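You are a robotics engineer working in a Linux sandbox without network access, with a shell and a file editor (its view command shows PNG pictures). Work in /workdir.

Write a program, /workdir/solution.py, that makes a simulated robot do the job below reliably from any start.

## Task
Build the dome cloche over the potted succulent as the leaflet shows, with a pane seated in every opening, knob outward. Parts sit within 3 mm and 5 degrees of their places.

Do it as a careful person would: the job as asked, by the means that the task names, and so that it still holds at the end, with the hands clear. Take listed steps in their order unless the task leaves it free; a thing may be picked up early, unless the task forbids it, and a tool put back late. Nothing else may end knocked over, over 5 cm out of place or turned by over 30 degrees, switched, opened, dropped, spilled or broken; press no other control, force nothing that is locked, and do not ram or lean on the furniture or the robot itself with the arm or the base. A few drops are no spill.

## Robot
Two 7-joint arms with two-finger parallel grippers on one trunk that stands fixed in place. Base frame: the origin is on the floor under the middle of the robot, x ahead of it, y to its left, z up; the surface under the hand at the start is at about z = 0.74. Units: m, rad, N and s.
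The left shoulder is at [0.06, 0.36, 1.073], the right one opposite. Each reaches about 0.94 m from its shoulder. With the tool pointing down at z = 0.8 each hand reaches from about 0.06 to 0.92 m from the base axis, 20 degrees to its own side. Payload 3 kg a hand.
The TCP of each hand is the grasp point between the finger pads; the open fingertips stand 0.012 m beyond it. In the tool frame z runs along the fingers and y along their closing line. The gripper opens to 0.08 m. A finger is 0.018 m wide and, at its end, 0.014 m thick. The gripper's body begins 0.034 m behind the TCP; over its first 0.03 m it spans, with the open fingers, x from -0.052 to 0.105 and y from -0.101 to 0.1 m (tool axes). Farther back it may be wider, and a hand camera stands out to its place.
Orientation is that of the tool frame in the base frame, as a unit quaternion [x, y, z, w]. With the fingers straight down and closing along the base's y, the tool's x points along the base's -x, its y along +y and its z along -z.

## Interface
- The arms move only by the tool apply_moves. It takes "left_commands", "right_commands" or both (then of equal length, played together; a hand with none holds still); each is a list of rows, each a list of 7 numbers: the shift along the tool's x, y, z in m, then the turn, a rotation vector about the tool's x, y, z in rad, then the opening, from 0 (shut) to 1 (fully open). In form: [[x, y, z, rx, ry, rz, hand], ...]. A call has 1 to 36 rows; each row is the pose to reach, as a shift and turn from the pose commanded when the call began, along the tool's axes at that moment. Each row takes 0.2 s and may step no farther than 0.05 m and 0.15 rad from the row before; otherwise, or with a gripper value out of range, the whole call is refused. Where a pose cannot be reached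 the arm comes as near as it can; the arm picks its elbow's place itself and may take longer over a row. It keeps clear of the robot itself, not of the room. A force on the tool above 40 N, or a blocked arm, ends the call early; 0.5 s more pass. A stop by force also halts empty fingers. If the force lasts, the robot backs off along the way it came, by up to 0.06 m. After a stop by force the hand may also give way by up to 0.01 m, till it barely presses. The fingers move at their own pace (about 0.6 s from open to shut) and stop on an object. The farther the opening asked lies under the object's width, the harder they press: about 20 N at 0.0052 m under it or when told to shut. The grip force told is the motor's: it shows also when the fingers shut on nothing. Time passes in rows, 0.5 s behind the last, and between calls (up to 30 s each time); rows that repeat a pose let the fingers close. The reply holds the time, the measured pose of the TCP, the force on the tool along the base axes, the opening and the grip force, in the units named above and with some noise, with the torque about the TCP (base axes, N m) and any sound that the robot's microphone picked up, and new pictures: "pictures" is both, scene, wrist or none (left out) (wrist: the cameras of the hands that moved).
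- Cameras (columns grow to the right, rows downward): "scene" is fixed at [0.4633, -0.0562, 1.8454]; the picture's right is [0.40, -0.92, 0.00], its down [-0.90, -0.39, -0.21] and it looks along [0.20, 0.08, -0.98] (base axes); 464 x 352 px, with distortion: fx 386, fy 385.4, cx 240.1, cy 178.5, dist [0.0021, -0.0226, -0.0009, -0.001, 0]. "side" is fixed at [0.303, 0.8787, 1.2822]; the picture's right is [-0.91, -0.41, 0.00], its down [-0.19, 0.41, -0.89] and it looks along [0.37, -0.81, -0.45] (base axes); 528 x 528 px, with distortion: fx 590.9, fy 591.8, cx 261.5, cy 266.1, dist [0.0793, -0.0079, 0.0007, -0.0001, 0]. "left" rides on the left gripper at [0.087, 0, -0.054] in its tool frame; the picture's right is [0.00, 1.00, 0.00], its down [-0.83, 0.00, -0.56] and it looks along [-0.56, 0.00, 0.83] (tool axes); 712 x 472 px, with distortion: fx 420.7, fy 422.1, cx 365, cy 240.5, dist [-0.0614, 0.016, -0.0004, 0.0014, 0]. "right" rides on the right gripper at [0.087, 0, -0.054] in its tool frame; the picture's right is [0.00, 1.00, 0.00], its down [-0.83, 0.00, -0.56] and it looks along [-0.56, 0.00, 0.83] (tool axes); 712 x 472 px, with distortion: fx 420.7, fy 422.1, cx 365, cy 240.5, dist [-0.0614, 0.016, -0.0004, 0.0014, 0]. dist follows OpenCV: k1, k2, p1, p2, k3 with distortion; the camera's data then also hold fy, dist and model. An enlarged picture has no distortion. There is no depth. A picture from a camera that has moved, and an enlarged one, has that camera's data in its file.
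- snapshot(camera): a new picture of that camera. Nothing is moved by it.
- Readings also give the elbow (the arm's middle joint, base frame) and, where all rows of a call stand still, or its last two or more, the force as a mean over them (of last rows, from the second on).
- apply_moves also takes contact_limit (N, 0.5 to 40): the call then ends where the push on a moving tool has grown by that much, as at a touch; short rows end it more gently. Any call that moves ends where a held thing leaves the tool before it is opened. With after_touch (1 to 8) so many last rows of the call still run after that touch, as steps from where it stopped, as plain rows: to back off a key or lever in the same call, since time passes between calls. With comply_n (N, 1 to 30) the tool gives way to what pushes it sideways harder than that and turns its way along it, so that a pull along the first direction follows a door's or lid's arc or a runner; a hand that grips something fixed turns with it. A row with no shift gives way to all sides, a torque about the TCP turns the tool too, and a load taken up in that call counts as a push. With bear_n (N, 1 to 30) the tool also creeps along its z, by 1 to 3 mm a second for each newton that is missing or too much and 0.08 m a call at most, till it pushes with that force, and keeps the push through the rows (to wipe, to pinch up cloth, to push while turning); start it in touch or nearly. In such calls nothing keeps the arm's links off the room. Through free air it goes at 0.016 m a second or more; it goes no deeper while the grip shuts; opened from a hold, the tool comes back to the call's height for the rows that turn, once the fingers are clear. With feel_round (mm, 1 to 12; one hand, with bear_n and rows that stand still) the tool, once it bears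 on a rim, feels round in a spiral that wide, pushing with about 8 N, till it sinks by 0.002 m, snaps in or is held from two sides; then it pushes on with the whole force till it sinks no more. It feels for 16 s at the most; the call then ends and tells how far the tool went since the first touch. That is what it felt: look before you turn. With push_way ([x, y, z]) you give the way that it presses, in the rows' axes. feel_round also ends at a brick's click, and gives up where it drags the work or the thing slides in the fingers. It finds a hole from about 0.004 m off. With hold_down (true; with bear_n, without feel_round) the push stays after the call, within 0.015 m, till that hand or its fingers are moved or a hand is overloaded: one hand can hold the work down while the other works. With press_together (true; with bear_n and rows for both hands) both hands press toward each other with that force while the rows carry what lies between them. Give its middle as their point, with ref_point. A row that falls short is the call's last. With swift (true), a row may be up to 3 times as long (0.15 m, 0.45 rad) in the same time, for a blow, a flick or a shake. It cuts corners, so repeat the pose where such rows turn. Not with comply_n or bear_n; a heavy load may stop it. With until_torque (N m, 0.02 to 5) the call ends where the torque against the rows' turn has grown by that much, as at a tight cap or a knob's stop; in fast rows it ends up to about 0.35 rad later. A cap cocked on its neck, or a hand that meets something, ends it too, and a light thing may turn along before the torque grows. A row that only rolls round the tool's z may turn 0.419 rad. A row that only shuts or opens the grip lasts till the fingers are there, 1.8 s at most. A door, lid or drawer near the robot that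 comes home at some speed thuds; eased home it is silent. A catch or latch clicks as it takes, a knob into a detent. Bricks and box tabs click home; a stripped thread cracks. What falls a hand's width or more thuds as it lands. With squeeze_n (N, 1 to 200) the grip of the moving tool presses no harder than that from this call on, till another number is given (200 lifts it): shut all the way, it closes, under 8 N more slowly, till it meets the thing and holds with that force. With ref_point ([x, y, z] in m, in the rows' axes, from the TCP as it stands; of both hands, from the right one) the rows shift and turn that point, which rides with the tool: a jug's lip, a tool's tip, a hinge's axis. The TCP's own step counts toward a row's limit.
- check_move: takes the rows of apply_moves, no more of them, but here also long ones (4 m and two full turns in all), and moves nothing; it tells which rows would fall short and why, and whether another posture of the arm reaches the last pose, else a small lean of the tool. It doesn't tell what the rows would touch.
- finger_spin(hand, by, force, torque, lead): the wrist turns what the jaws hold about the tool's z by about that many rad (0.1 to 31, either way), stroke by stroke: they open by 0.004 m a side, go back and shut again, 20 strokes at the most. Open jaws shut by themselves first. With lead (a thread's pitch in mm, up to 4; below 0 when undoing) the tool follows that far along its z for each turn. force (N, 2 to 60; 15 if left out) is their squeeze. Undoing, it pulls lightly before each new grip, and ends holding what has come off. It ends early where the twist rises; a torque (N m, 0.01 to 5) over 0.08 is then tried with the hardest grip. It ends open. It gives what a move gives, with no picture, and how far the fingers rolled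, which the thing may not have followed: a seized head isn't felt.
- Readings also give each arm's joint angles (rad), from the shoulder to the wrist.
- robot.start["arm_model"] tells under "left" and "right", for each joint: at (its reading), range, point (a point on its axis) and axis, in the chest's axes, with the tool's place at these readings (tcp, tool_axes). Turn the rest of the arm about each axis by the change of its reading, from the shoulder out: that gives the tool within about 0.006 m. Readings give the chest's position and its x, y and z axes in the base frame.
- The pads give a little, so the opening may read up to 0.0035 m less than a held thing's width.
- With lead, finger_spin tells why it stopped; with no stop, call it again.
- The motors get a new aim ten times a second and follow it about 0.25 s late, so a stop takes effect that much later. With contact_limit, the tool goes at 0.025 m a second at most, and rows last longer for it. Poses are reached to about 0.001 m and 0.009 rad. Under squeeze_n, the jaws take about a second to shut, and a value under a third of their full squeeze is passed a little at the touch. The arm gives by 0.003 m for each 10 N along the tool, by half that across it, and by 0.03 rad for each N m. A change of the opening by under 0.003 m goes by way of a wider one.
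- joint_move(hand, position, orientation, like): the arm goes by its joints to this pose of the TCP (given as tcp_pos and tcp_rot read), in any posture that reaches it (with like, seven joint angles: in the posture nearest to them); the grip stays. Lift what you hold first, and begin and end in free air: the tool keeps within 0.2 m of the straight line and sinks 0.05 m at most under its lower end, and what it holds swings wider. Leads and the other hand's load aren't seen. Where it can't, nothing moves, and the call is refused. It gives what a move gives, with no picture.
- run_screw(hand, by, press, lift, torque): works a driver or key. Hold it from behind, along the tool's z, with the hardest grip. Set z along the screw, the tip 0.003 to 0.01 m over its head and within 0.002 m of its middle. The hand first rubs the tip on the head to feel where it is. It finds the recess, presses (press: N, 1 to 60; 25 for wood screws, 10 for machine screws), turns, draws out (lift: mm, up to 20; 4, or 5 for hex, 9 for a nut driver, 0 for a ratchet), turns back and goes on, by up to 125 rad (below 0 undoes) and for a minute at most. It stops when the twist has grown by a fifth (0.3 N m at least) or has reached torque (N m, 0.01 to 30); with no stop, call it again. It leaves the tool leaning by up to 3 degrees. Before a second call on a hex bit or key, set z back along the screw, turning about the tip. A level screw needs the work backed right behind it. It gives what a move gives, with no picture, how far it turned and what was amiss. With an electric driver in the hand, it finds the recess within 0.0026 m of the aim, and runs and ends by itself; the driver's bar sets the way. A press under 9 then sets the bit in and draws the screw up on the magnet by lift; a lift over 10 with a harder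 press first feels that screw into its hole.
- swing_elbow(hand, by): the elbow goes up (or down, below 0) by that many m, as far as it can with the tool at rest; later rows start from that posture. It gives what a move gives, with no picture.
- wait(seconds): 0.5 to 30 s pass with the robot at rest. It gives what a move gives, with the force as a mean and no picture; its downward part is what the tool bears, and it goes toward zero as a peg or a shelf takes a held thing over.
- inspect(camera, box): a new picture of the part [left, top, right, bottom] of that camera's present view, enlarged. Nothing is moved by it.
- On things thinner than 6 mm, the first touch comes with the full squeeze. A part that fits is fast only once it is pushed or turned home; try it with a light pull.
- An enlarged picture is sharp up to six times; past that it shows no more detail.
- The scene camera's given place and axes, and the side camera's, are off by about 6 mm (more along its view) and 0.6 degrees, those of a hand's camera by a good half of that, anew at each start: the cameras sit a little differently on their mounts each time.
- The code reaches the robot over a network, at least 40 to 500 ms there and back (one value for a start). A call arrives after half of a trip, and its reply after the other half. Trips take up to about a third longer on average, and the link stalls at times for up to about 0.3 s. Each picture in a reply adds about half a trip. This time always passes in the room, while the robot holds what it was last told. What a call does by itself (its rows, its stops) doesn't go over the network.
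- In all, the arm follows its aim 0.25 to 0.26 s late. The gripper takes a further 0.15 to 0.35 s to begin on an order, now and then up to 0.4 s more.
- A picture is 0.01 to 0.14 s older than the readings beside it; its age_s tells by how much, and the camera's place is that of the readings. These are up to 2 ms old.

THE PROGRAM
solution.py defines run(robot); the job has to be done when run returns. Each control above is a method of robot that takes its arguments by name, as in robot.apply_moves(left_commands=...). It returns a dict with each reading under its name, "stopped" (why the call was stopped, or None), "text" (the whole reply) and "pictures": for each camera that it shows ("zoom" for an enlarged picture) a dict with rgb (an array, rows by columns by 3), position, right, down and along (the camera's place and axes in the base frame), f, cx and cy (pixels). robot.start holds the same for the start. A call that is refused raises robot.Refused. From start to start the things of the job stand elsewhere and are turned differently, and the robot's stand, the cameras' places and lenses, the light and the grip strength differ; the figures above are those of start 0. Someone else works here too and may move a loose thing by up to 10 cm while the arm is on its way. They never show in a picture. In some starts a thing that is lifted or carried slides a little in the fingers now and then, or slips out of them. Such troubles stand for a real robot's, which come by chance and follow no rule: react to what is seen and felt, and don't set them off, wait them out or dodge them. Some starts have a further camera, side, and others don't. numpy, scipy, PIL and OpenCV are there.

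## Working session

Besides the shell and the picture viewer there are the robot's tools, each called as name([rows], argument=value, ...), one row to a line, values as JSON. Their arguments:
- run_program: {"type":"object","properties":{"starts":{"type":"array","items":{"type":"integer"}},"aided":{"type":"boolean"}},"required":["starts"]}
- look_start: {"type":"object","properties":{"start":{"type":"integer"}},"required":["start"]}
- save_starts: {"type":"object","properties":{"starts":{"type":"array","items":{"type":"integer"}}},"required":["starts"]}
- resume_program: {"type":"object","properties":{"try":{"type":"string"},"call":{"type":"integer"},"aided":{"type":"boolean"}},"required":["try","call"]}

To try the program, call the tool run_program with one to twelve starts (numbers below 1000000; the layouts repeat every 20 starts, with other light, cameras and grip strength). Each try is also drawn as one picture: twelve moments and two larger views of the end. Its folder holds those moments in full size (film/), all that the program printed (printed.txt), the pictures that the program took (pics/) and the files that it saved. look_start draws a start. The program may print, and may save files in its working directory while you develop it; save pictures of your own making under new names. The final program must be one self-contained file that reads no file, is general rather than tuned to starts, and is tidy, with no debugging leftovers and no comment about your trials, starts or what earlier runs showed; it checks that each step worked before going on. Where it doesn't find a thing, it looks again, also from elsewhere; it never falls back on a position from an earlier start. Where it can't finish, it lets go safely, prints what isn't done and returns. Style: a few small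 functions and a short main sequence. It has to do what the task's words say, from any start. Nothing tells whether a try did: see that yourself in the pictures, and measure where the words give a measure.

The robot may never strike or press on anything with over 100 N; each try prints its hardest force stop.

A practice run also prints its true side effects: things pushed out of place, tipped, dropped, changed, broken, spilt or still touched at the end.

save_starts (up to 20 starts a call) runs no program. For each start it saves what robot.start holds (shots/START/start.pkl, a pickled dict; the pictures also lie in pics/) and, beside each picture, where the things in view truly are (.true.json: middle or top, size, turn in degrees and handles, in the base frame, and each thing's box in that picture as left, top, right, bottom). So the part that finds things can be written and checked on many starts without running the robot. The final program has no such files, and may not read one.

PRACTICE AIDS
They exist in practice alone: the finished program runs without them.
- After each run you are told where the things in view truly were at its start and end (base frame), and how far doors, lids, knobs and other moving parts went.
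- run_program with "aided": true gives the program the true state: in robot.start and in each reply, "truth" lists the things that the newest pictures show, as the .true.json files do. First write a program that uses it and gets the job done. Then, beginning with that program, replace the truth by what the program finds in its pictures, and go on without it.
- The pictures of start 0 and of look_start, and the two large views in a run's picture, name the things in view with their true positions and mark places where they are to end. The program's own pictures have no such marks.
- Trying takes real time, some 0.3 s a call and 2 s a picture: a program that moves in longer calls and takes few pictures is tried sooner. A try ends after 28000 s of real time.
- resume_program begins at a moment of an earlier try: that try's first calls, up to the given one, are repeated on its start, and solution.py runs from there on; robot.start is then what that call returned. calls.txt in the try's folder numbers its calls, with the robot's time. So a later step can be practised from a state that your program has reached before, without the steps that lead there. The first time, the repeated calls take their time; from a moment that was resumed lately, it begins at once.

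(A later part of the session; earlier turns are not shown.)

```bash
cd /workdir && cat p3_motion.py dev_tail.py t_potdrop.py; grep -h "pot ok.*(place_pot<" runs/0{18,21,22,23}*/log.txt | head -80
```

```text
# ---------------------------------------------------------------- moving

DOWN = np.diag([-1.0, 1, -1, 1])         # fingers down, camera toward the robot
CAMERA = pose((87 * MM, 0, -54 * MM)) @ pitched(-34.2 * DEG)
WIDE = 80 * MM
BODY = np.r_[box((-33, 0, 33), range(-102, 103, 17), (-34, -60, -90)),
             box((-52,), (-30, 0, 30), (-55, -90)),
             box((70, 105), (-18, 18), (-34, -70))]


def tool(yaw, tilt=0.0, place=(0, 0, 0)):
    """A tool pose, turned by yaw and then leant so that its camera rises."""
    return yawed(yaw, place) @ pitched(tilt) @ DOWN


def backed(T, way):
    return T @ raised(-way)


def clearance(points, dome):
    """Least gap between the points and the things on the table, the leaflet and the dome, if any."""
    gaps = [points[:, 2] - TABLE_Z - BOARD - KNOB_TOP, 0.94 + 0.35 * (points[:, 2] - TABLE_Z) - points[:, 0]]
    if dome is not None:
        gaps.append(np.linalg.norm(points - (dome @ MIDDLE)[:3, 3], axis=1) - 0.122)
    return np.min(gaps)


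class Hand:
    """One arm with its gripper, its camera and what it holds."""

    def __init__(self, robot, name):
        self.robot, self.name = robot, name
        self.side = 1 if name == "left" else -1
        self.shoulder = np.add(robot.start["chest position"], robot.start["arm_model"][name]["point"][0])
        self.mount, self.gains, self.asked = np.eye(4), None, WIDE
        self.load = self.origin = self.pinch = None
        self.read(robot.start)

    def read(self, reply):
        self.reply = reply
        self.pose = pose(reply[self.name + "_tcp_pos"], Rotation.from_quat(reply[self.name + "_tcp_rot"]).as_rotvec())
        self.opening = reply[self.name + "_opening"]
        if self.load:
            self.load.pose = self.pose @ np.linalg.inv(self.load.pivot)

    def wrist_yaw(self, T):
        """The tool's yaw, unwrapped about the middle of the wrist's range, and how far it is from that."""
        x, y = T[:2, 3] - self.shoulder[:2]
        middle = np.arctan2(y, x) - self.side * 45 * DEG
        off = wrap(yaw_of(T @ DOWN) - middle)
        return middle + off, abs(off)

    def slack(self, T):
        """How far the arm is from being stretched at T; below 0 where T is out of reach."""
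        to_shoulder = apply(np.linalg.inv(backed(T, 0.207)), self.shoulder)
        stretch = np.hypot(np.hypot(*to_shoulder[:2]) - 0.088, to_shoulder[2])
        return 0.714 - stretch if self.wrist_yaw(T)[1] < 154 * DEG else -1.0

    def gap(self, T, dome):
        """The clearance of the hand's body and of its fingertips or load at T."""
        tips = box((-9, 9), (-55, 55), (12,)) * [1, (self.asked + 30 * MM) / (110 * MM), 1]
        if self.load:
            tips = apply(np.linalg.inv(self.load.pivot), self.load.shape.corners)
        return clearance(apply(T, np.r_[BODY, tips]), dome)

    def line(self, A, B, step):
        """Poses from A to B; the wrist turns the way that stays within its range."""
        start, end = self.wrist_yaw(A)[0], self.wrist_yaw(B)[0]
        lean = yawed(-start) @ A
        swing = turn_of(between(lean, yawed(-end) @ B))
        count = int(max(distance(A, B) / step, (abs(end - start) + np.linalg.norm(swing)) / 0.135)) + 1
        poses = []
        for share in np.arange(1, count + 1) / count:
            T = yawed(start + share * (end - start)) @ lean @ pose(turn=share * swing)
            T[:3, 3] = A[:3, 3] + share * (B[:3, 3] - A[:3, 3])
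            poses.append(T)
        return poses

    def path(self, waypoints, step):
        return [T for A, B in zip([self.pose, *waypoints], waypoints) for T in self.line(A, B, step)]

    def play(self, poses, **options):
        """Run the poses as rows. Being stopped is trouble, unless a touch was expected."""
        for first in range(0, len(poses), 36):
            relative = [between(self.pose, T) for T in poses[first:first + 36]]
            rows = [[*map(float, T[:3, 3]), *map(float, turn_of(T)), self.asked / WIDE] for T in relative]
            last = first + 36 >= len(poses)
            self.read(self.robot.apply_moves(**{self.name + "_commands": rows}, **(options if last else {})))
            if self.load and self.opening < self.pinch - 4 * MM:
                name = self.load.shape.name
                self.unload()
                raise Trouble(f"the {name} slipped out of the fingers")
            if self.reply["stopped"] and "contact_limit" not in options:
                raise Trouble(f"the {self.name} hand was stopped: {self.reply['stopped']}")
            if not self.reply["stopped"] and distance(self.pose, poses[first + len(rows) - 1]) > 15 * MM:
                raise Trouble(f"the {self.name} arm fell short")

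    def move(self, *waypoints, opening=None, step=40 * MM, look=False):
        """Go through the waypoints; with look, return a view from the last."""
        self.asked = self.asked if opening is None else opening
        poses = self.path(waypoints, step)
        self.play(poses + poses[-1:] * (2 if look else 1), **({"pictures": "wrist"} if look else {}))
        return self.view(self.reply) if look else None

    def travel(self, goal, dome, **options):
        """Move to the goal by the lowest way that is clear."""
        needed = min(8 * MM, self.gap(self.pose, dome), self.gap(goal, dome)) - MM
        for height in np.arange(TABLE_Z, 1.0, 20 * MM):
            ways = [raised(height - T[2, 3]) @ T for T in (self.pose, goal) if T[2, 3] < height] + [goal]
            if all(self.gap(T, dome) > needed for T in self.path(ways, 20 * MM)):
                break
        return self.move(*ways, **options)

    def press(self, goal, force=3, step=1.2 * MM, **options):
        """Creep toward the goal until something pushes back with the force."""
        self.play(self.path([goal], max(step, distance(self.pose, goal) / 34)) + [goal], contact_limit=force, **options)

    def bear(self, way):
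        """Push gently along the way, giving way sideways, so that the load slides down a bevel."""
        push_way = (way @ self.pose[:3, :3]).tolist()
        self.play([self.pose] * 10, bear_n=3.5, comply_n=1, push_way=push_way, pictures="wrist")

    def grip(self, thing, width):
        """Close on the thing, which should be about that wide."""
        self.asked = 0
        self.play([self.pose] * 2)
        if abs(self.opening - width) > 3 * MM:
            raise Trouble(f"the fingers missed the {thing.shape.name}")
        self.load, self.origin, self.pinch = thing, thing.pose, self.opening
        thing.pivot = between(thing.pose, self.pose)

    def unload(self):
        if self.load:
            self.load.pivot, self.load = np.eye(4), None

    def release(self):
        """Open a little and draw back; return a view of what was let go."""
        self.unload()
        self.asked = min(self.opening + 10 * MM, WIDE)
        self.play([self.pose] * 2)
        return self.move(backed(self.pose, 20 * MM), backed(self.pose, 75 * MM), step=20 * MM, look=True)

    def put_down(self, place, dome):
        """Lift the load clear, set it down at the place and let go."""
        lift, clear = raised(0.085 if self.load.shape is FRAME else 0.035), backed(self.pose, 15 * MM)
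        self.move(clear, lift @ clear, step=15 * MM)
        self.travel(lift @ self.holding(place), dome, step=30 * MM)
        self.press(raised(-4 * MM) @ self.holding(place))
        self.release()

    def holding(self, place):
        """The tool pose that has the load at the place."""
        return place @ self.load.pivot

    def fingers(self):
        """The two fingers, each as a tip and a shank."""
        gap = self.opening / 2 / MM
        parts = [box((-9, 9), (gap - 2, gap + 14), (-12, 10)),
                 np.r_[box((-11, 11), (gap, gap + 16), (-8,)), box((-12, 12), (gap + 1, gap + 28), (-40,))]]
        return [apply(self.pose, part * [1, sign, 1]) for part in parts for sign in (1, -1)]

    def view(self, reply):
        """The view in the reply, with the fingers masked out."""
        picture = reply["pictures"][self.name]
        if self.gains is None:
            self.gains = white_balance(View(picture))
        return View(picture, self.mount, self.gains).behind(*self.fingers())

    def outlook(self, point, yaw, tilt, away, dome):
        """The clear tool pose nearest to the given one in which the camera looks at the point."""
        for farther, change, sign in itertools.product((1, 1.5), np.arange(0, 60, 5) * DEG, (-1, 1)):
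            T = tool(yaw, tilt + sign * change)
            T[:3, 3] = point - apply(T @ CAMERA, np.array([0, 0, farther * away]))
            if self.slack(T) > 10 * MM and self.gap(T, dome) > 8 * MM:
                return T
        raise Trouble(f"the {self.name} hand cannot get a view of {np.round(point, 2)}")




# ======== development logging
import pickle, time, sys, traceback, builtins
_log = [None]
def print(*a):
    if _log[0] is None: _log[0] = open('log.txt', 'w')
    builtins.print(*a, file=_log[0], flush=True)
    if str(a[0]).startswith(('Trouble', 'Not done', 'The cloche', 'Traceback', 'NOTE')): builtins.print(*a)
np.set_printoptions(precision=1, suppress=True, linewidth=200)
_fit, _locate, _play, _run, _n, _read = fit, locate, Hand.play, run, [0], Hand.read
_truth = [None]
def _p(T): return "%s y%.1f t%.1f" % (T[:3, 3] / MM, yaw_of(T) / DEG, tilt_of(T) / DEG)
def _who(k=2, n=3):
    f, names = sys._getframe(k), []
    while f and len(names) < n:
        if not f.f_code.co_name.startswith(('<', '_')): names.append(f.f_code.co_name)
        f = f.f_back
    return '<'.join(names)
def _rec(views, things, **kw):
    return dict(views=[dict(v.__dict__, image=cv2.imencode('.jpg', np.uint8(np.clip(v.image, 0, 255)), [1, 97])[1], hidden=cv2.imencode('.png', v.hidden)[1]) for v in views],
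                things=[(t.shape.name, t.pose, t.pivot, list(_job[0].glazed) if _job else []) for t in things], truth=_truth[0], **kw)
def _save(rec, things):
    _n[0] += 1; rec['after'] = [t.pose for t in things]; rec['score'] = [t.score for t in things]; pickle.dump(rec, open('fit%03d.pkl' % _n[0], 'wb'))
def fit(views, things, freedom, spans, calibrate=False):
    if not calibrate: return _fit(views, things, freedom, spans)
    rec = _rec(views, things); out = _fit(views, things, freedom, spans, True); _save(rec, things)
    m = between(views[0].given, views[0].pose); print("  MOUNT", _n[0], m[:3, 3] / MM, turn_of(m) * 1000, _p(things[0].pose), [round(float(t.score), 2) for t in things])
    return out
def locate(view, thing, freedom=LYING, turns=(0,), least=0.5, places=()):
    b = thing.pose; rec = _rec([view], [thing], freedom=freedom, turns=list(turns), places=list(places), who=_who()); ok = _locate(view, thing, freedom, turns, least, places); _save(rec, [thing])
    d = between(b @ thing.pivot, thing.pose @ thing.pivot)
    if not (ok and 'standing' in _who(2, 1) and thing.shape in PANE.values() and thing.score > .9): print("  LOC %d %s %s s%.2f %s moved %s %s (%s)" % (_n[0], thing.shape.name[:4], 'ok' if ok else 'NO', thing.score, _p(thing.pose), d[:3, 3] / MM, turn_of(d) / DEG, _who(2, 2)))
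    return ok
_make_out = make_out
def make_out(views, shape, point):
    rec = _rec(views, [Thing(shape, pose(point))], who='make_out', point=point); t = _make_out(views, shape, point); _save(rec, [t or Thing(shape, pose(point))])
    near = min((u for u in _truth[0] or [] if u['name'][:3] == shape.name[:3]), key=lambda u: np.linalg.norm(u['centre'] - point), default=None)
    print('  MADE', _n[0], shape.name[:4], t and 's%.2f %s' % (t.score, _p(t.pose)), 'truth', near and (near['centre'], near['tilt'])); return t
DROPS, _left, _rng, _grip = {}, [None], np.random.default_rng(), Hand.grip
def _dropping_grip(self, thing, width):
    _grip(self, thing, width); _left[0] = None; plan = DROPS.get(thing.shape.name[:3])
    if plan and _who(2, 2).split('<')[1] in ('place_pot', 'place_frame', 'glaze') and plan[0] > 0 and _rng.random() < plan[1]: plan[0] -= 1; _left[0] = _rng.integers(*plan[2])
Hand.grip = _dropping_grip
def _dropping(self, poses, **options):
    if self.load and _left[0] is not None and not options.get('contact_limit'):
        k = _left[0]; _left[0] -= len(poses)
        if k < len(poses):
            _left[0] = None; rel = [between(self.pose, T) for T in (poses + poses[-1:] * 2)[:k + 2]]; wide = min(1., (self.opening + .03) / WIDE)
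            self.read(self.robot.apply_moves(**{self.name + '_commands': [[*map(float, T[:3, 3]), *map(float, turn_of(T)), wide * (i >= k)] for i, T in enumerate(rel)]}))
            print('  DROPPED', self.load.shape.name, _p(self.load.pose)); name = self.load.shape.name; self.unload(); self.asked = wide * WIDE; raise Trouble(f'(simulated) the {name} slipped out')
    return _play(self, poses, **options)
def _logged_read(self, reply):
    _truth[0] = reply.get('truth') or _truth[0]
    _read(self, reply)
Hand.read = _logged_read
def _logged(self, poses, **options):
    try:
        return _dropping(self, poses, **options)
    finally:
        r, n = self.reply, self.name; d = between(poses[-1], self.pose)
        extra = [l for l in r['text'].split('\n') if l and not l.startswith(('left_', 'right_', 't:', 'chest', 'left joints', 'right joints'))]
        print("t%.0f %s %s n%d %s e%s op%.1f/%.0f F%s M%.2f q%s %s" % (r['t'], n[0], _who(), len(poses), _p(self.pose @ DOWN), d[:3, 3] / MM, self.opening / MM, r[n + '_gripper_force'],
              np.array(r[n + '_force']), np.linalg.norm(r[n + '_moment']), np.array(r[n + '_joint angles']), ' | '.join(extra).replace('the force on the tool changed by as much as was asked', 'TOUCH').split('; the commanded')[0][:300]))
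Hand.play = _logged
_job, _init, _measure = [], Job.__init__, Job.measure
def _logged_init(self, robot): _job[:] = [self]; _init(self, robot)
Job.__init__ = _logged_init
def _logged_measure(self, hand, *a, **k):
    goal = _measure(self, hand, *a, **k); e = between(goal, hand.load.pose); print("  ERR", e[:3, 3] / MM, turn_of(e) / DEG); return goal
Job.measure = _logged_measure
def run(robot):
    try: _run(robot)
    except Exception: print(traceback.format_exc())

DROPS.update(pot=[1, 1, (6, 24)])
def run(robot):
    job = Job(robot)
    try:
        job.attempt(job.survey); job.attempt(job.place_pot); print('NOTE pot in')
        DROPS.update(pot=[0, 1, (6, 21)], fra=[1, 1, (7, 24)]); job.attempt(job.place_frame); print('NOTE frame on')
    except Trouble as t: print('Not done', t)
    except Exception: print(traceback.format_exc())
  LOC 15 pot ok s1.00 [763.9 123.9 753.8] y6.9 t0.1 moved [ 0.1 -0.3 -0. ] [-0. -0.  0.] (place_pot<attempt)
  LOC 13 pot ok s0.94 [794.1 110.1 753.7] y4.6 t0.1 moved [-0.2 -0.  -0. ] [-0.  0.  0.] (place_pot<attempt)
  LOC 14 pot ok s0.95 [794.5  98.9 753.6] y1.7 t0.0 moved [ 0.  -0.3 -0. ] [ 0. -0. -0.] (place_pot<attempt)
  LOC 15 pot ok s0.94 [795.4 110.1 754. ] y-3.3 t0.1 moved [-0.5  0.8 -0. ] [-0.  0.  0.] (place_pot<attempt)
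  LOC 16 pot ok s1.00 [803.1 110.9 754.1] y-3.1 t0.0 moved [ 0.   0.1 -0. ] [-0.  0.  0.] (place_pot<attempt)
  LOC 14 pot ok s1.00 [806.   95.1 754.1] y0.7 t0.1 moved [-0.5  0.2 -0. ] [ 0.  0. -0.] (place_pot<attempt)
  LOC 15 pot ok s1.00 [778.5  96.9 753.4] y-1.7 t0.1 moved [ 0.2  0.6 -0. ] [ 0. -0.  0.] (place_pot<attempt)
  LOC 15 pot ok s1.00 [769.5 108.3 753.9] y5.6 t0.1 moved [ 0.5  0.4 -0. ] [ 0. -0. -0.] (place_pot<attempt)
  LOC 15 pot ok s1.00 [752.2 115.9 753.7] y2.1 t0.0 moved [-0.2  0.1 -0. ] [-0. -0.  0.] (place_pot<attempt)
  LOC 15 pot ok s1.00 [769.9 104.4 753.7] y-0.4 t0.0 moved [ 0.1  0.1 -0. ] [-0. -0. -0.] (place_pot<attempt)
  LOC 13 pot ok s1.00 [785.8 112.9 753.9] y0.6 t0.0 moved [-0.1 -0.  -0. ] [ 0. -0. -0.] (place_pot<attempt)
  LOC 16 pot ok s1.00 [754.9 119.7 753.7] y6.1 t0.0 moved [ 0.1  0.2 -0. ] [-0. -0. -0.] (place_pot<attempt)
  LOC 15 pot ok s0.89 [806.2  94.8 753.6] y0.8 t0.0 moved [-0.4  0.3 -0. ] [0. 0. 0.] (place_pot<attempt)
  LOC 14 pot ok s1.00 [785.5 112.9 753.5] y0.6 t0.0 moved [-0.  -0.2 -0. ] [ 0. -0. -0.] (place_pot<attempt)
  LOC 27 pot ok s1.00 [766.5 126.  753.9] y4.6 t0.0 moved [-0.5  0.3 -0. ] [ 0. -0. -0.] (place_pot<attempt)
  LOC 19 pot ok s1.00 [775.5 129.8 753.8] y3.6 t0.1 moved [ 0.   0.1 -0. ] [ 0. -0. -0.] (place_pot<attempt)
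  LOC 15 pot ok s1.00 [741.9 142.  753.6] y3.0 t0.2 moved [ 0.4 -0.4 -0. ] [ 0. -0.  0.] (place_pot<attempt)
  LOC 15 pot ok s1.00 [768.9 107.8 753.7] y5.6 t0.0 moved [-0.1 -0.2 -0. ] [-0. -0.  0.] (place_pot<attempt)
  LOC 15 pot ok s1.00 [745.1 109.1 753.6] y5.5 t0.1 moved [ 0.1  0.4 -0. ] [ 0. -0. -0.] (place_pot<attempt)
  LOC 16 pot ok s1.00 [762.  107.9 753.6] y-3.4 t0.0 moved [ 0.3  0.2 -0. ] [ 0. -0.  0.] (place_pot<attempt)
  LOC 14 pot ok s0.95 [794.5  99.8 753.7] y1.9 t0.1 moved [-0.2  0.2 -0. ] [ 0. -0. -0.] (place_pot<attempt)
  LOC 17 pot ok s1.00 [768.6 126.4 753.7] y5.0 t0.1 moved [ 0.2  0.  -0. ] [-0. -0. -0.] (place_pot<attempt)
  LOC 16 pot ok s1.00 [745.3 108.2 754. ] y5.3 t0.0 moved [ 0.2 -0.1 -0. ] [ 0. -0. -0.] (place_pot<attempt)
  LOC 16 pot ok s1.00 [758.7  99.8 753.6] y-3.2 t0.0 moved [-0.3  0.  -0. ] [-0. -0. -0.] (place_pot<attempt)
  LOC 18 pot ok s1.00 [763.5 124.9 753.7] y7.2 t0.0 moved [ 0.4  0.6 -0. ] [-0. -0. -0.] (place_pot<attempt)
  LOC 20 pot ok s1.00 [795.1 110.1 753.8] y4.5 t0.0 moved [ 0.  -0.2 -0. ] [ 0.  0. -0.] (place_pot<attempt)
  LOC 19 pot ok s1.00 [803.2 110.2 753.5] y-2.8 t0.1 moved [ 0.6 -0.2 -0. ] [-0.  0. -0.] (place_pot<attempt)
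  LOC 25 pot ok s1.00 [775.3 132.9 753.9] y3.9 t0.0 moved [-0.2  0.1 -0. ] [ 0. -0. -0.] (place_pot<attempt)
  LOC 19 pot ok s0.90 [777.6  97.4 753.7] y-1.3 t0.1 moved [ 0.5  0.8 -0. ] [ 0. -0. -0.] (place_pot<attempt)
  LOC 19 pot ok s1.00 [741.5 142.1 754. ] y3.1 t0.0 moved [ 0.   0.1 -0. ] [ 0. -0. -0.] (place_pot<attempt)
  LOC 19 pot ok s1.00 [753.5 116.1 753.5] y1.7 t0.0 moved [ 0.3  0.4 -0. ] [ 0. -0. -0.] (place_pot<attempt)
  LOC 19 pot ok s1.00 [751.6  90.1 753.5] y4.0 t0.0 moved [-0.   0.2 -0. ] [ 0. -0. -0.] (place_pot<attempt)
  LOC 19 pot ok s1.00 [765.7 112.7 754. ] y5.3 t0.1 moved [ 0.6  0.1 -0. ] [-0. -0. -0.] (place_pot<attempt)
  LOC 18 pot ok s0.84 [796.5 109.2 753.8] y-3.5 t0.0 moved [ 0.1  0.1 -0. ] [0. 0. 0.] (place_pot<attempt)
  LOC 27 pot ok s0.61 [793.4 101.5 753.5] y2.0 t0.1 moved [-0.1  1.7  0. ] [-0.  0.  0.] (place_pot<attempt)
  LOC 19 pot ok s1.00 [796.1 109.  753.5] y-3.0 t0.1 moved [ 0.4  0.3 -0. ] [-0.  0. -0.] (place_pot<attempt)
  LOC 31 pot ok s0.95 [775.8 129.5 754. ] y4.3 t0.1 moved [ 0.2  0.1 -0. ] [ 0. -0. -0.] (place_pot<attempt)
  LOC 19 pot ok s0.95 [778.6  97.6 753.7] y-1.7 t0.1 moved [ 0.4  0.4 -0. ] [ 0. -0. -0.] (place_pot<attempt)
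  LOC 20 pot ok s1.00 [751.8  90.5 753.6] y4.3 t0.0 moved [ 0.2  0.1 -0. ] [ 0. -0. -0.] (place_pot<attempt)
```

```bash
cd /workdir && grep -h "MADE .* pot" runs/0{14,15,22,23}*/log.txt 2>/dev/null | head -60; ls runs | tail -12; grep -n "LOC\|MADE\|Trouble\|DROP\|ERR" runs/023*322*/log.txt | cut -c1-200
```

```text
  MADE 15 pot None truth ([0.916, -0.034, 0.769], 0)
  MADE 16 pot s0.94 [920.8 -34.6 740.4] y4.6 t8.9 truth ([0.916, -0.034, 0.769], 0)
  MADE 19 pot s0.90 [919.5 -35.2 740.1] y124.4 t6.7 truth ([0.916, -0.034, 0.769], 0)
  MADE 22 pot s0.89 [919.2 -35.4 740.1] y108.4 t6.1 truth ([0.916, -0.034, 0.769], 0)
  MADE 25 pot s0.90 [919.4 -34.5 739.8] y135.2 t5.9 truth ([0.916, -0.034, 0.769], 0)
  MADE 28 pot s0.90 [919.6 -34.8 740.2] y111.0 t6.4 truth ([0.916, -0.034, 0.769], 0)
  MADE 13 pot s0.79 [799.1  54.9 762.2] y89.8 t1.5 truth ([0.799, 0.055, 0.79], 0)
  MADE 27 pot s0.83 [797.2 108.3 754. ] y137.4 t6.5 truth ([0.794, 0.11, 0.782], 0)
  MADE 14 pot s0.67 [850.6 -51.9 746.2] y49.3 t16.5 truth ([0.851, -0.045, 0.773], 19)
  MADE 16 pot s0.82 [736.4  58.3 761.5] y-19.3 t2.7 truth ([0.735, 0.058, 0.79], 0)
  MADE 30 pot s0.75 [768.6 105.8 753.4] y49.6 t5.2 truth ([0.769, 0.108, 0.782], 0)
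  MADE 15 pot s0.90 [825.2 -15.7 740.3] y126.2 t1.4 truth ([0.824, -0.016, 0.769], 0)
  MADE 15 pot s0.76 [814.6  28.  763. ] y-33.2 t2.3 truth ([0.814, 0.027, 0.79], 0)
  MADE 29 pot s0.78 [803.9 106.9 754.7] y-142.5 t16.1 truth ([0.796, 0.109, 0.782], 0)
  MADE 31 pot s0.89 [751.2  61.5 762.2] y135.1 t1.6 truth ([0.75, 0.061, 0.79], 0)
  MADE 15 pot s0.69 [798.6  55.2 761.7] y111.4 t5.0 truth ([0.8, 0.057, 0.79], 0)
  MADE 29 pot s0.72 [800.2 109.6 753.5] y112.5 t6.5 truth ([0.803, 0.111, 0.782], 0)
  MADE 15 pot s0.85 [800.7  19.5 761.8] y5.3 t1.4 truth ([0.8, 0.019, 0.79], 0)
  MADE 29 pot s0.79 [776.9  94.6 753.9] y-69.1 t7.0 truth ([0.778, 0.097, 0.782], 0)
  MADE 31 pot s0.83 [748.   48.9 762. ] y-91.7 t2.3 truth ([0.747, 0.049, 0.79], 0)
  MADE 15 pot s0.80 [815.7  11.9 741. ] y-116.7 t1.6 truth ([0.815, 0.012, 0.769], 0)
  MADE 19 pot s0.80 [816.2  11.5 741.2] y-116.5 t2.4 truth ([0.815, 0.012, 0.769], 0)
  MADE 23 pot s0.84 [817.8  12.5 741.2] y-37.7 t6.3 truth ([0.815, 0.012, 0.769], 0)
  MADE 27 pot s0.82 [817.5  11.5 740.8] y110.1 t5.5 truth ([0.815, 0.012, 0.769], 0)
  MADE 31 pot s0.80 [817.6  11.2 741.4] y159.0 t5.6 truth ([0.815, 0.012, 0.769], 0)
  MADE 14 pot s0.85 [785.2  59.9 762.4] y-118.1 t1.3 truth ([0.784, 0.06, 0.79], 0)
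  MADE 26 pot s0.80 [760.3 125.2 754.2] y-155.4 t6.6 truth ([0.764, 0.125, 0.782], 0)
  MADE 16 pot s0.81 [796.6  77.3 761.9] y38.8 t1.6 truth ([0.795, 0.076, 0.79], 0)
  MADE 28 pot s0.77 [791.9 109.9 753.8] y39.4 t6.3 truth ([0.795, 0.11, 0.782], 0)
  MADE 15 pot s0.75 [853.7 -22.6 740.6] y-116.4 t4.0 truth ([0.851, -0.022, 0.769], 0)
  MADE 19 pot s0.75 [854.7 -22.7 740.6] y159.1 t6.7 truth ([0.851, -0.022, 0.769], 0)
  MADE 23 pot s0.78 [854.3 -22.2 741.2] y46.1 t5.4 truth ([0.851, -0.022, 0.769], 0)
  MADE 27 pot s0.75 [854.6 -21.7 740.4] y-33.1 t6.2 truth ([0.851, -0.022, 0.769], 0)
  MADE 31 pot s0.79 [854.5 -21.4 740.7] y114.4 t6.3 truth ([0.851, -0.022, 0.769], 0)
  MADE 35 pot s0.78 [854.4 -22.6 740.6] y159.0 t5.5 truth ([0.851, -0.022, 0.769], 0)
  MADE 39 pot s0.78 [853.2 -22.1 740.2] y39.7 t3.1 truth ([0.851, -0.022, 0.769], 0)
  MADE 15 pot s0.80 [819.8  27.8 762.2] y-118.0 t2.7 truth ([0.819, 0.028, 0.79], 0)
  MADE 27 pot s0.82 [801.8 108.2 753.6] y3.5 t5.1 truth ([0.804, 0.111, 0.782], 0)
  MADE 17 pot s0.82 [830.3  -3.8 740.8] y-173.0 t1.8 truth ([0.829, -0.004, 0.769], 0)
  MADE 21 pot s0.80 [830.9  -3.9 740.9] y110.1 t3.5 truth ([0.829, -0.004, 0.769], 0)
  MADE 35 pot s0.81 [778.4 131.5 754.5] y137.9 t6.6 truth ([0.775, 0.133, 0.782], 0)
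  MADE 15 pot s0.78 [790.2  30.5 761.9] y-142.8 t6.5 truth ([0.788, 0.031, 0.79], 0)
  MADE 30 pot s0.67 [776.6  98.3 753.6] y39.6 t2.9 truth ([0.778, 0.097, 0.782], 0)
  MADE 15 pot s0.77 [816.    6.4 740.1] y107.5 t0.2 truth ([0.815, 0.006, 0.769], 0)
  MADE 27 pot s0.80 [739.5 140.4 753.6] y-49.6 t5.3 truth ([0.741, 0.142, 0.782], 0)
  MADE 15 pot s0.81 [836.  -34.2 741. ] y-121.0 t1.5 truth ([0.835, -0.034, 0.769], 0)
  MADE 27 pot s0.76 [750.5 115.  753.8] y110.2 t5.6 truth ([0.753, 0.116, 0.782], 0)
  MADE 15 pot s0.88 [792.6   3.  762.2] y51.7 t2.6 truth ([0.791, 0.003, 0.79], 0)
  MADE 27 pot s0.82 [751.   91.3 753.9] y-96.0 t2.2 truth ([0.751, 0.09, 0.782], 0)
  MADE 15 pot s0.83 [835.4 -20.7 740.2] y-93.6 t0.5 truth ([0.834, -0.022, 0.769], 0)
  MADE 27 pot s0.77 [764.9 109.2 753.8] y-117.8 t7.1 truth ([0.765, 0.113, 0.782], 0)
  MADE 14 pot s0.78 [850.9 -33.8 740.5] y-155.7 t5.0 truth ([0.848, -0.033, 0.769], 0)
  MADE 14 pot s0.73 [ 877.1 -130.8  748.3] y37.2 t4.5 truth ([0.875, -0.13, 0.776], 0)
  MADE 18 pot s0.69 [843.8 -31.  743.8] y118.4 t5.3 truth ([0.842, -0.031, 0.772], 13)
  MADE 23 pot s0.65 [843.8 -34.1 744.1] y-37.8 t8.2 truth ([0.841, -0.031, 0.772], 13)
  MADE 15 pot s0.81 [849.6 -33.9 740.7] y-120.9 t7.6 truth ([0.846, -0.034, 0.769], 0)
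  MADE 17 pot s0.80 [833.7 -13.8 744.7] y48.0 t11.7 truth ([0.832, -0.008, 0.772], 13)
  MADE 21 pot s0.85 [833.1 -13.5 744.4] y36.4 t11.7 truth ([0.832, -0.008, 0.772], 13)
  MADE 25 pot s0.81 [836.1 -11.2 745. ] y50.2 t10.1 truth ([0.832, -0.008, 0.772], 13)
  MADE 27 pot s0.98 [741.3  74.6 761.8] y135.1 t2.1 truth ([0.74, 0.075, 0.79], 0)
022_start307
022_start308
022_start309
022_start311
022_start313
022_start315
023_start303
023_start322
023_start323
023_start327
023_start328
023_start333
2:  LOC 1 deck ok s0.99 [792.2 105.7 741.2] y17.1 t0.0 moved [-1.2  2.1  1.2] [ 0.  -0.  -0.9] (standing<find)
16:  LOC 10 pot ok s0.59 [875.3 -99.2 751.4] y-6.0 t0.0 moved [0.8 1.5 3.4] [ 0. -0. -6.] (standing<find)
18:  LOC 11 pot NO s0.00 [875.3 -99.2 751.4] y0.0 t0.0 moved [0. 0. 0.] [0. 0. 0.] (pick<place_pot)
19:Trouble: the pot is not where it was
24:  LOC 12 deck ok s0.99 [792.8  99.6 740.9] y16.9 t0.0 moved [-0.6  1.9  0.9] [-0.   0.  -1.1] (standing<find)
26:  LOC 13 deck ok s0.98 [793.4  99.1 740. ] y17.0 t0.0 moved [ 0.4 -0.7 -0. ] [0. 0. 0.] (find_deck<place_pot)
31:  MADE 14 pot s0.73 [ 877.1 -130.8  748.3] y37.2 t4.5 truth ([0.875, -0.13, 0.776], 0)
33:  LOC 15 pot ok s0.95 [ 875.2 -130.5  747. ] y-0.0 t0.0 moved [ 0.2  0.  -1.2] [ 0.  0. -0.] (pick<place_pot)
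38:  DROPPED pot [843.7 -41.9 767.1] y0.0 t0.0
40:Trouble: (simulated) the pot slipped out
45:  LOC 16 deck ok s0.99 [792.8  99.7 741.2] y17.0 t0.0 moved [-0.6  2.   1.2] [-0.  0. -1.] (standing<find)
47:  LOC 17 deck ok s0.97 [793.4  99.2 740. ] y16.9 t0.0 moved [ 0.5 -0.6 -0. ] [ 0.  0. -0.] (find_deck<place_pot)
52:  MADE 18 pot s0.69 [843.8 -31.  743.8] y118.4 t5.3 truth ([0.842, -0.031, 0.772], 13)
54:  LOC 19 pot ok s0.82 [841.5 -30.8 742.3] y-0.0 t0.0 moved [ 0.2 -0.2 -1.4] [-0.  0. -0.] (pick<place_pot)
61:  LOC 20 pot NO s0.33 [794.6  44.1 775.3] y1.9 t0.1 moved [ 0.  0. -0.] [ 0.  0. -0.] (measure<insert)
62:Trouble: the pot is not seen in the fingers
72:  LOC 21 deck ok s0.99 [792.6  99.9 741.1] y16.9 t0.0 moved [-0.8  2.2  1.1] [-0.   0.  -1.1] (standing<find)
74:  LOC 22 deck ok s0.98 [793.5  99.2 740. ] y16.9 t0.0 moved [ 0.7 -0.9 -0. ] [ 0.  0. -0.] (find_deck<place_pot)
79:  MADE 23 pot s0.65 [843.8 -34.1 744.1] y-37.8 t8.2 truth ([0.841, -0.031, 0.772], 13)
81:  LOC 24 pot ok s0.83 [840.9 -30.6 742.3] y-0.0 t0.0 moved [-0.3  0.4 -1.5] [-0.  0. -0.] (pick<place_pot)
88:  LOC 25 pot ok s0.53 [794.5  41.4 775.6] y1.9 t0.2 moved [-1.1  1.8  0.2] [-0. -0. -0.] (measure<insert)
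89:  LOC 26 deck ok s1.00 [793.6  99.8 739.5] y17.0 t0.1 moved [ 0.3  0.5 -0.5] [-0.1 -0.1  0.1] (measure<insert)
90:  ERR [ -1.1 -58.4  22.1] [-0.1  0.3 -0.2]
95:  LOC 27 pot ok s0.61 [793.4 101.5 753.5] y2.0 t0.1 moved [-0.1  1.7  0. ] [-0.  0.  0.] (place_pot<attempt)
```

```bash
cd /workdir && f=$(grep -l "MADE 25 pot s0.81" runs/023*/log.txt); echo $f; grep -n "" $f | sed -n 40,125p | cut -c1-230
```

```text
runs/023_start327/log.txt
40:t85 r move<travel<park n11 [ 620.6 -239.5  947.6] y150.0 t0.3 e[ 0.3 -0.7  2.4] op79.9/0 F[0.2 0.2 0.6] M0.02 q[-0.2  0.3  0.4  2.1 -0.1  0.8 -2.3] 
41:t88 l move<travel<look n11 [ 710.   250.7 1067.2] y-0.2 t19.9 e[ 0.4  0.7 -0.4] op0.0/28 F[0.4 0.7 0.6] M0.03 q[0.1 0.6 0.1 1.1 0.  1.7 0.2] 
42:  LOC 15 deck ok s0.99 [774.8 129.  740.6] y18.8 t0.0 moved [-0.9  1.4  0.6] [-0.  -0.   0.8] (standing<find)
43:t92 l move<travel<look n9 [752.9 146.  900.8] y-40.1 t9.9 e[ 1.6 -1.1 -0.8] op0.0/29 F[ 0.5 -0.2  0.2] M0.04 q[ 0.2  0.9  0.1  1.2 -0.2  1.3 -0.3] 
44:  LOC 16 deck ok s0.99 [775.3 128.9 740. ] y18.8 t0.0 moved [ 0.4 -0.3  0. ] [-0. -0. -0.] (find_deck<place_pot)
45:t94 l move<travel<park n9 [619.8 419.1 952.2] y-44.9 t0.3 e[-0.5 -0.8 -2.2] op0.0/29 F[ 1.   0.5 -0.2] M0.01 q[-0.2  0.2  0.1  2.1 -0.   0.8 -0.9] 
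46:t97 r move<travel<look n9 [ 749.8 -182.  1070.3] y175.3 t24.6 e[-0.5  1.1 -1.8] op79.9/0 F[-0.3  0.5 -0.4] M0.06 q[-0.1  0.4  0.4  1.8 -0.5  0.7 -2.5] 
47:t99 r move<travel<look n9 [810.5  -2.6 892.8] y-170.2 t25.2 e[ 1.1 -2.2  2.6] op79.9/0 F[-0.5 -0.1 -0.4] M0.02 q[ 0.2  1.   0.4  1.2 -0.7  0.6 -2.5] 
48:t102 r move<travel<look n7 [749.4 -17.7 861.2] y-169.9 t60.1 e[-0.1  2.  -1.1] op79.9/0 F[ 0.6  0.7 -0.4] M0.03 q[ 0.2  0.8  0.3  1.6 -2.4  0.5 -0.8] 
49:  MADE 17 pot s0.80 [833.7 -13.8 744.7] y48.0 t11.7 truth ([0.832, -0.008, 0.772], 13)
50:t107 r move<travel<pick n11 [798.3 -14.9 838.6] y-144.1 t27.6 e[ 0.2 -0.5 -0.1] op63.8/0 F[-0.3 -0.1 -0.7] M0.03 q[ 0.   1.1  0.6  1.3 -1.   0.6 -2.7] 
51:  LOC 18 pot ok s1.00 [833.7 -13.5 744. ] y48.0 t11.7 moved [ 0.3  0.4 -0.7] [-0.  0.  0.] (pick<set_right)
52:t109 r move<pick<set_right n4 [822.3 -11.8 794.3] y-143.9 t27.8 e[ 0.3  2.  -0.3] op63.8/0 F[ 0.   0.7 -0.5] M0.02 q[ 0.1  1.2  0.5  1.1 -1.   0.6 -2.8] 
53:t111 r press<pick<set_right n7 [829.7  -7.2 777.3] y-143.9 t27.8 e[ 0.9 -1.  -6.4] op63.9/0 F[-1.6  1.1  0.9] M0.06 q[ 0.1  1.3  0.5  1.  -1.   0.6 -2.8] stopped in row 6 (right hand): TOUCH
54:Trouble: the fingers met something on the way to the pot
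55:t112 r release<clear_hands<attempt n2 [830.9  -8.9 778.3] y-144.0 t27.8 e[ 0.3  2.2 -0.5] op73.3/0 F[ 0.5 -2.3  2.6] M0.08 q[ 0.1  1.3  0.5  1.  -1.   0.6 -2.9] 
56:t114 r move<release<clear_hands n6 [795.1 -15.7 843.4] y-143.9 t27.8 e[-1.4 -1.5  0.4] op74.0/0 F[-0.8  0.2 -0.3] M0.02 q[ 0.   1.   0.5  1.3 -1.   0.6 -2.7] 
57:t117 r move<travel<park n14 [ 619.8 -239.8  948.8] y149.9 t0.2 e[-0.3 -0.1  1.2] op74.0/0 F[-0.1  0.4  0.7] M0.05 q[-0.5  0.3  0.7  2.1 -0.3  0.8 -2.2] 
58:t120 l move<travel<look n11 [ 711.5  249.8 1066. ] y-0.1 t20.1 e[-1.4 -0.2  0.2] op0.0/29 F[-0.3 -0.8  0.7] M0.06 q[ 0.1  0.6  0.1  1.1 -0.   1.7  0.2] 
59:  LOC 19 deck ok s1.00 [774.7 129.1 740.7] y18.8 t0.0 moved [-0.9  1.5  0.7] [-0.  -0.   0.8] (standing<find)
60:t124 l move<travel<look n9 [754.4 144.5 900.3] y-39.9 t9.9 e[-0.6 -1.2 -0.7] op0.0/29 F[0.3 1.1 0.6] M0.05 q[ 0.2  0.9  0.2  1.2 -0.2  1.3 -0.3] 
61:  LOC 20 deck ok s0.99 [775.4 128.9 740. ] y18.8 t0.0 moved [ 0.6 -0.5  0. ] [-0. -0. -0.] (find_deck<place_pot)
62:t126 l move<travel<park n9 [619.6 423.3 951.5] y-44.7 t0.0 e[ 2.6  2.1 -1.5] op0.0/29 F[ 0.2  0.  -0.2] M0.02 q[-0.3  0.2  0.2  2.1 -0.   0.8 -0.9] 
63:t129 r move<travel<look n9 [ 752.1 -178.6 1069.8] y175.1 t24.9 e[ 1.1 -2.4 -0.5] op74.0/0 F[0.8 0.  0.2] M0.01 q[-0.3  0.4  0.7  1.7 -0.6  0.7 -2.4] 
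64:t131 r move<travel<look n9 [809.2  -5.6 896.1] y-170.1 t25.0 e[ 0.6  0.4 -1.2] op74.0/0 F[-0.3  0.   0.2] M0.03 q[ 0.1  1.   0.6  1.2 -0.9  0.7 -2.4] 
65:t134 r move<travel<look n7 [749.6 -17.4 860.5] y-170.2 t60.0 e[-0.7  1.7 -0.7] op74.0/0 F[0.7 0.  1.1] M0.02 q[ 0.3  0.8  0.1  1.6 -2.3  0.4 -0.7] 
66:  MADE 21 pot s0.85 [833.1 -13.5 744.4] y36.4 t11.7 truth ([0.832, -0.008, 0.772], 13)
67:t139 r move<travel<pick n11 [802.8 -14.8 839.1] y-141.0 t24.9 e[ 1.1 -1.2  1. ] op63.8/0 F[-0.1 -0.2 -1.2] M0.03 q[ 0.1  1.1  0.6  1.2 -0.9  0.6 -2.9] 
68:  LOC 22 pot ok s1.00 [832.6 -13.7 743.6] y36.4 t11.6 moved [-0.4  0.2 -0.8] [ 0. -0. -0.] (pick<set_right)
69:t140 r move<pick<set_right n3 [823.2 -10.2 794.1] y-141.0 t25.3 e[1.3 0.  0. ] op63.8/0 F[ 0.8  0.6 -0.2] M0.01 q[ 0.1  1.3  0.5  1.  -0.9  0.6 -3. ] 
70:t142 r press<pick<set_right n6 [829.8  -9.5 776.3] y-141.0 t25.3 e[-0.6  0.5 -6.1] op63.8/0 F[-0.6 -1.   1.1] M0.04 q[ 0.1  1.3  0.5  0.9 -0.9  0.6 -3. ] stopped in row 6 (right hand): TOUCH
71:Trouble: the fingers met something on the way to the pot
72:t144 r release<clear_hands<attempt n2 [829.8 -10.  776.9] y-141.1 t25.5 e[-0.1  0.5 -0.6] op73.6/0 F[ 1.5 -1.5  2.2] M0.05 q[ 0.1  1.3  0.5  0.9 -0.9  0.6 -3. ] 
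73:t146 r move<release<clear_hands n7 [798.5 -19.  844.9] y-141.0 t25.3 e[-0.2 -0.1 -0.4] op73.7/0 F[ 0.6  0.5 -0.1] M0.01 q[ 0.   1.1  0.5  1.3 -0.9  0.6 -2.9] 
74:t149 r move<travel<park n14 [ 620.8 -238.1  948.3] y150.2 t0.1 e[-0.3 -2.   1.7] op73.7/0 F[ 0.7 -0.5  0.7] M0.04 q[-0.4  0.3  0.6  2.1 -0.2  0.8 -2.3] 
75:t152 l move<travel<look n11 [ 710.4  248.9 1067.1] y0.2 t20.0 e[ 0.  -1.1 -0.5] op0.0/29 F[-0.3 -1.5 -0.4] M0.05 q[ 0.1  0.6  0.2  1.1 -0.   1.7  0.2] 
76:  LOC 23 deck ok s0.99 [774.7 129.1 740.8] y18.9 t0.0 moved [-0.9  1.4  0.8] [-0.  -0.   0.9] (standing<find)
77:t155 l move<travel<look n9 [753.1 147.2 899.8] y-40.0 t9.7 e[2.  0.  0.3] op0.0/29 F[ 0.7 -0.3  0.2] M0.04 q[ 0.2  0.9  0.2  1.2 -0.2  1.3 -0.3] 
78:  LOC 24 deck ok s0.99 [775.3 129.  740. ] y18.8 t0.0 moved [ 0.6 -0.3  0. ] [-0. -0. -0.] (find_deck<place_pot)
79:t158 l move<travel<park n9 [622.2 420.7 951.4] y-45.3 t0.4 e[-1.1  2.1 -1.4] op0.0/28 F[-0.5 -0.3 -0.1] M0.01 q[-0.3  0.2  0.2  2.1 -0.1  0.8 -0.9] 
80:t160 r move<travel<look n9 [ 751.1 -182.7 1068.5] y174.7 t25.0 e[-0.   1.7  0.4] op73.7/0 F[-0.6  0.   0. ] M0.05 q[-0.3  0.4  0.6  1.8 -0.6  0.7 -2.4] 
81:t163 r move<travel<look n9 [808.6  -4.3 897.3] y-169.9 t25.3 e[ 0.6 -1.  -2.6] op73.7/0 F[-0.4 -0.6  0.7] M0.04 q[ 0.1  1.   0.5  1.2 -0.8  0.7 -2.4] 
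82:t165 r move<travel<look n7 [750.5 -15.5 861.3] y-170.1 t59.7 e[ 0.5 -0.  -0.3] op73.7/0 F[ 0.7 -0.2  0. ] M0.06 q[ 0.5  0.8 -0.   1.5 -2.3  0.3 -0.6] 
83:  MADE 25 pot s0.81 [836.1 -11.2 745. ] y50.2 t10.1 truth ([0.832, -0.008, 0.772], 13)
84:t170 r move<travel<pick n8 [788.2   5.3 830.3] y171.7 t38.9 e[-0.2  0.7  1. ] op64.0/0 F[-0.2 -0.5  0.1] M0.03 q[ 0.4  1.   0.1  1.2 -1.1  0.6 -1.7] 
85:  LOC 26 pot ok s0.95 [836.3 -11.6 743.5] y50.2 t10.1 moved [-0.1 -0.1 -1.6] [-0.  0.  0.] (pick<set_right)
86:t172 r move<pick<set_right n4 [818.3  -3.  789.8] y171.7 t38.7 e[-0.2 -0.6  0.7] op64.0/0 F[-0.1  0.   0. ] M0.03 q[ 0.4  1.2  0.1  1.  -1.1  0.7 -1.8] 
87:t173 r press<pick<set_right n6 [830.6  -6.8 773.4] y171.6 t38.3 e[-0.4 -0.7 -3.4] op63.9/0 F[-1.  -0.2  1.4] M0.08 q[ 0.4  1.3  0.1  0.9 -1.   0.7 -1.8] stopped in row 6 (right hand): TOUCH
88:t175 r grip<pick<set_right n2 [830.4  -6.6 773.3] y171.6 t38.3 e[-0.2 -0.2 -0.1] op46.5/36 F[0.1 0.4 0. ] M0.04 q[ 0.4  1.3  0.1  0.9 -1.   0.7 -1.8] 
89:t177 r move<put_down<set_right n6 [821.3  -4.  821.2] y171.5 t38.3 e[ 0.5  0.3 -1. ] op46.5/37 F[-0.3 -0.4 -1.5] M0.04 q[ 0.4  1.1  0.2  1.1 -1.   0.7 -1.8] 
90:t179 r move<travel<put_down n5 [741.6  78.9 823.5] y-179.9 t29.5 e[0.8 0.1 1.1] op46.5/37 F[-0.4  0.1 -0.7] M0.02 q[ 0.4  1.   0.3  1.3 -1.   0.6 -1.9] 
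91:t185 r press<put_down<set_right n34 [740.7  78.5 794.3] y179.9 t30.0 e[ 5.   0.5 -7.9] op46.5/37 F[ 0.  -0.6 -0.1] M0.02 q[ 0.4  1.1  0.3  1.2 -1.   0.6 -1.9] stopped in row 27 (right hand): TOUCH
92:t186 r release<put_down<set_right n2 [740.5  78.9 794.4] y-179.9 t30.3 e[-0.1 -0.4 -0.2] op56.9/0 F[ 0.   0.1 -0.1] M0.02 q[ 0.4  1.1  0.3  1.2 -1.   0.6 -1.9] 
93:t188 r move<release<put_down n7 [702.4  78.5 858.1] y180.0 t30.3 e[-0.8  0.4  0.8] op56.9/0 F[-0.1 -0.3 -0.1] M0.06 q[ 0.4  0.9  0.3  1.5 -1.   0.6 -1.8] 
94:t191 r move<travel<look n11 [ 749.5 -180.8 1071.5] y175.1 t25.2 e[-0.3 -0.  -3. ] op56.9/0 F[0.3 0.4 0.3] M0.03 q[-0.2  0.4  0.5  1.8 -0.5  0.7 -2.5] 
95:t194 r move<travel<look n11 [709.4  91.5 893.4] y-170.0 t24.7 e[-1.8 -2.1  0.6] op56.9/0 F[-1.   0.3  0. ] M0.02 q[ 0.3  0.9  0.4  1.4 -0.8  0.6 -2.2] 
96:t196 r move<travel<look n7 [654.6  77.7 860.3] y-170.1 t59.9 e[0.6 1.9 1.9] op56.9/0 F[-0.1 -0.5 -0.8] M0.05 q[ 0.8  0.7 -0.1  1.7 -2.1  0.4 -0.7] 
97:  MADE 27 pot s0.98 [741.3  74.6 761.8] y135.1 t2.1 truth ([0.74, 0.075, 0.79], 0)
98:t201 r move<travel<pick n7 [704.5  66.1 857.4] y-165.0 t30.2 e[ 0.2 -0.6  0.5] op63.8/0 F[ 0.2  0.  -0.4] M0.03 q[ 0.3  0.8  0.3  1.6 -0.9  0.4 -2.1] 
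99:  LOC 28 pot ok s1.00 [740.5  75.1 761.4] y0.0 t0.0 moved [ 0.   0.  -0.4] [-0.  0.  0.] (pick<place_pot)
100:t202 r move<pick<place_pot n3 [727.4  70.8 812.9] y-164.9 t30.0 e[-2.   0.8  0.9] op63.8/0 F[ 0.1 -0.9 -0.7] M0.02 q[ 0.4  1.   0.3  1.4 -0.9  0.4 -2.2] 
101:t204 r press<pick<place_pot n6 [741.   75.  794.6] y-165.1 t29.9 e[ 1.2  0.2 -1.1] op63.8/0 F[ 0.7 -0.1 -0.4] M0.04 q[ 0.4  1.1  0.3  1.3 -0.9  0.4 -2.2] 
102:t206 r grip<pick<place_pot n2 [741.1  74.8 794.7] y-165.1 t29.9 e[ 0.1  0.2 -0.1] op46.0/37 F[-0.1 -0.1 -0.4] M0.02 q[ 0.4  1.1  0.3  1.3 -0.9  0.4 -2.2] 
103:t207 r move<place_pot<attempt n3 [741.7  75.7 801.1] y-165.1 t29.9 e[ 0.9 -0.7  0.1] op46.0/37 F[ 0.3 -0.6 -0.6] M0.03 q[ 0.4  1.1  0.3  1.3 -0.9  0.4 -2.2] 
104:t208 r move<place_pot<attempt n2 [741.   75.2 806.8] y-165.1 t29.9 e[-0.6  0.3 -0.5] op46.0/37 F[ 0.  -0.9 -1.2] M0.05 q[ 0.3  1.   0.3  1.3 -0.9  0.4 -2.2] 
105:t210 r move<insert<place_pot n4 [780.6  74.4 809.1] y-161.3 t29.9 e[ 1.1 -0.2  0.2] op46.0/36 F[ 0.2  0.3 -0.3] M0.04 q[ 0.3  1.2  0.4  1.1 -0.8  0.5 -2.4] 
106:  LOC 29 pot ok s1.00 [779.7  74.  775.9] y3.8 t0.2 moved [-0.6  0.5  0.2] [0. 0. 0.] (measure<insert)
107:  LOC 30 deck ok s1.00 [775.6 129.4 740. ] y19.3 t0.1 moved [0.4 0.3 0. ] [-0.1 -0.   0.5] (measure<insert)
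108:  ERR [ -0.1 -55.6  21.8] [-0.1 -0.  -0.5]
109:t211 r move<insert<place_pot n4 [776.4 130.5 801.4] y-160.7 t29.7 e[-0.3 -0.7  0.8] op46.0/37 F[ 0.3  1.4 -0.6] M0.03 q[ 0.4  1.3  0.4  0.8 -0.8  0.6 -2.5] 
110:t215 r press<insert<place_pot n15 [776.1 129.5 786.9] y-160.7 t30.1 e[ 0.2  0.1 -1.2] op46.0/37 F[-0.2  1.1  0.3] M0.05 q[ 0.4  1.4  0.4  0.8 -0.8  0.6 -2.5] stopped in row 15 (right hand): TOUCH
111:t216 r release<place_pot<attempt n2 [776.1 129.4 786.9] y-160.7 t30.1 e[-0.   0.1 -0. ] op56.1/0 F[ 0.3 -0.5 -0.4] M0.02 q[ 0.4  1.4  0.4  0.8 -0.8  0.6 -2.5] 
112:t218 r move<release<place_pot n6 [740.9 116.4 851.4] y-160.7 t30.1 e[-0.1 -0.   0.4] op56.1/0 F[0.5 0.5 0. ] M0.03 q[ 0.4  1.   0.4  1.2 -0.8  0.5 -2.3] 
113:  LOC 31 pot ok s0.95 [775.8 129.5 754. ] y4.3 t0.1 moved [ 0.2  0.1 -0. ] [ 0. -0. -0.] (place_pot<attempt)
114:t221 r move<travel<park n12 [ 619.6 -240.7  950.6] y150.1 t0.2 e[ 0.   0.8 -0.6] op56.1/0 F[-0.5 -0.2  0.4] M0.06 q[-0.3  0.2  0.5  2.1 -0.2  0.8 -2.3] 
115:NOTE pot in
```

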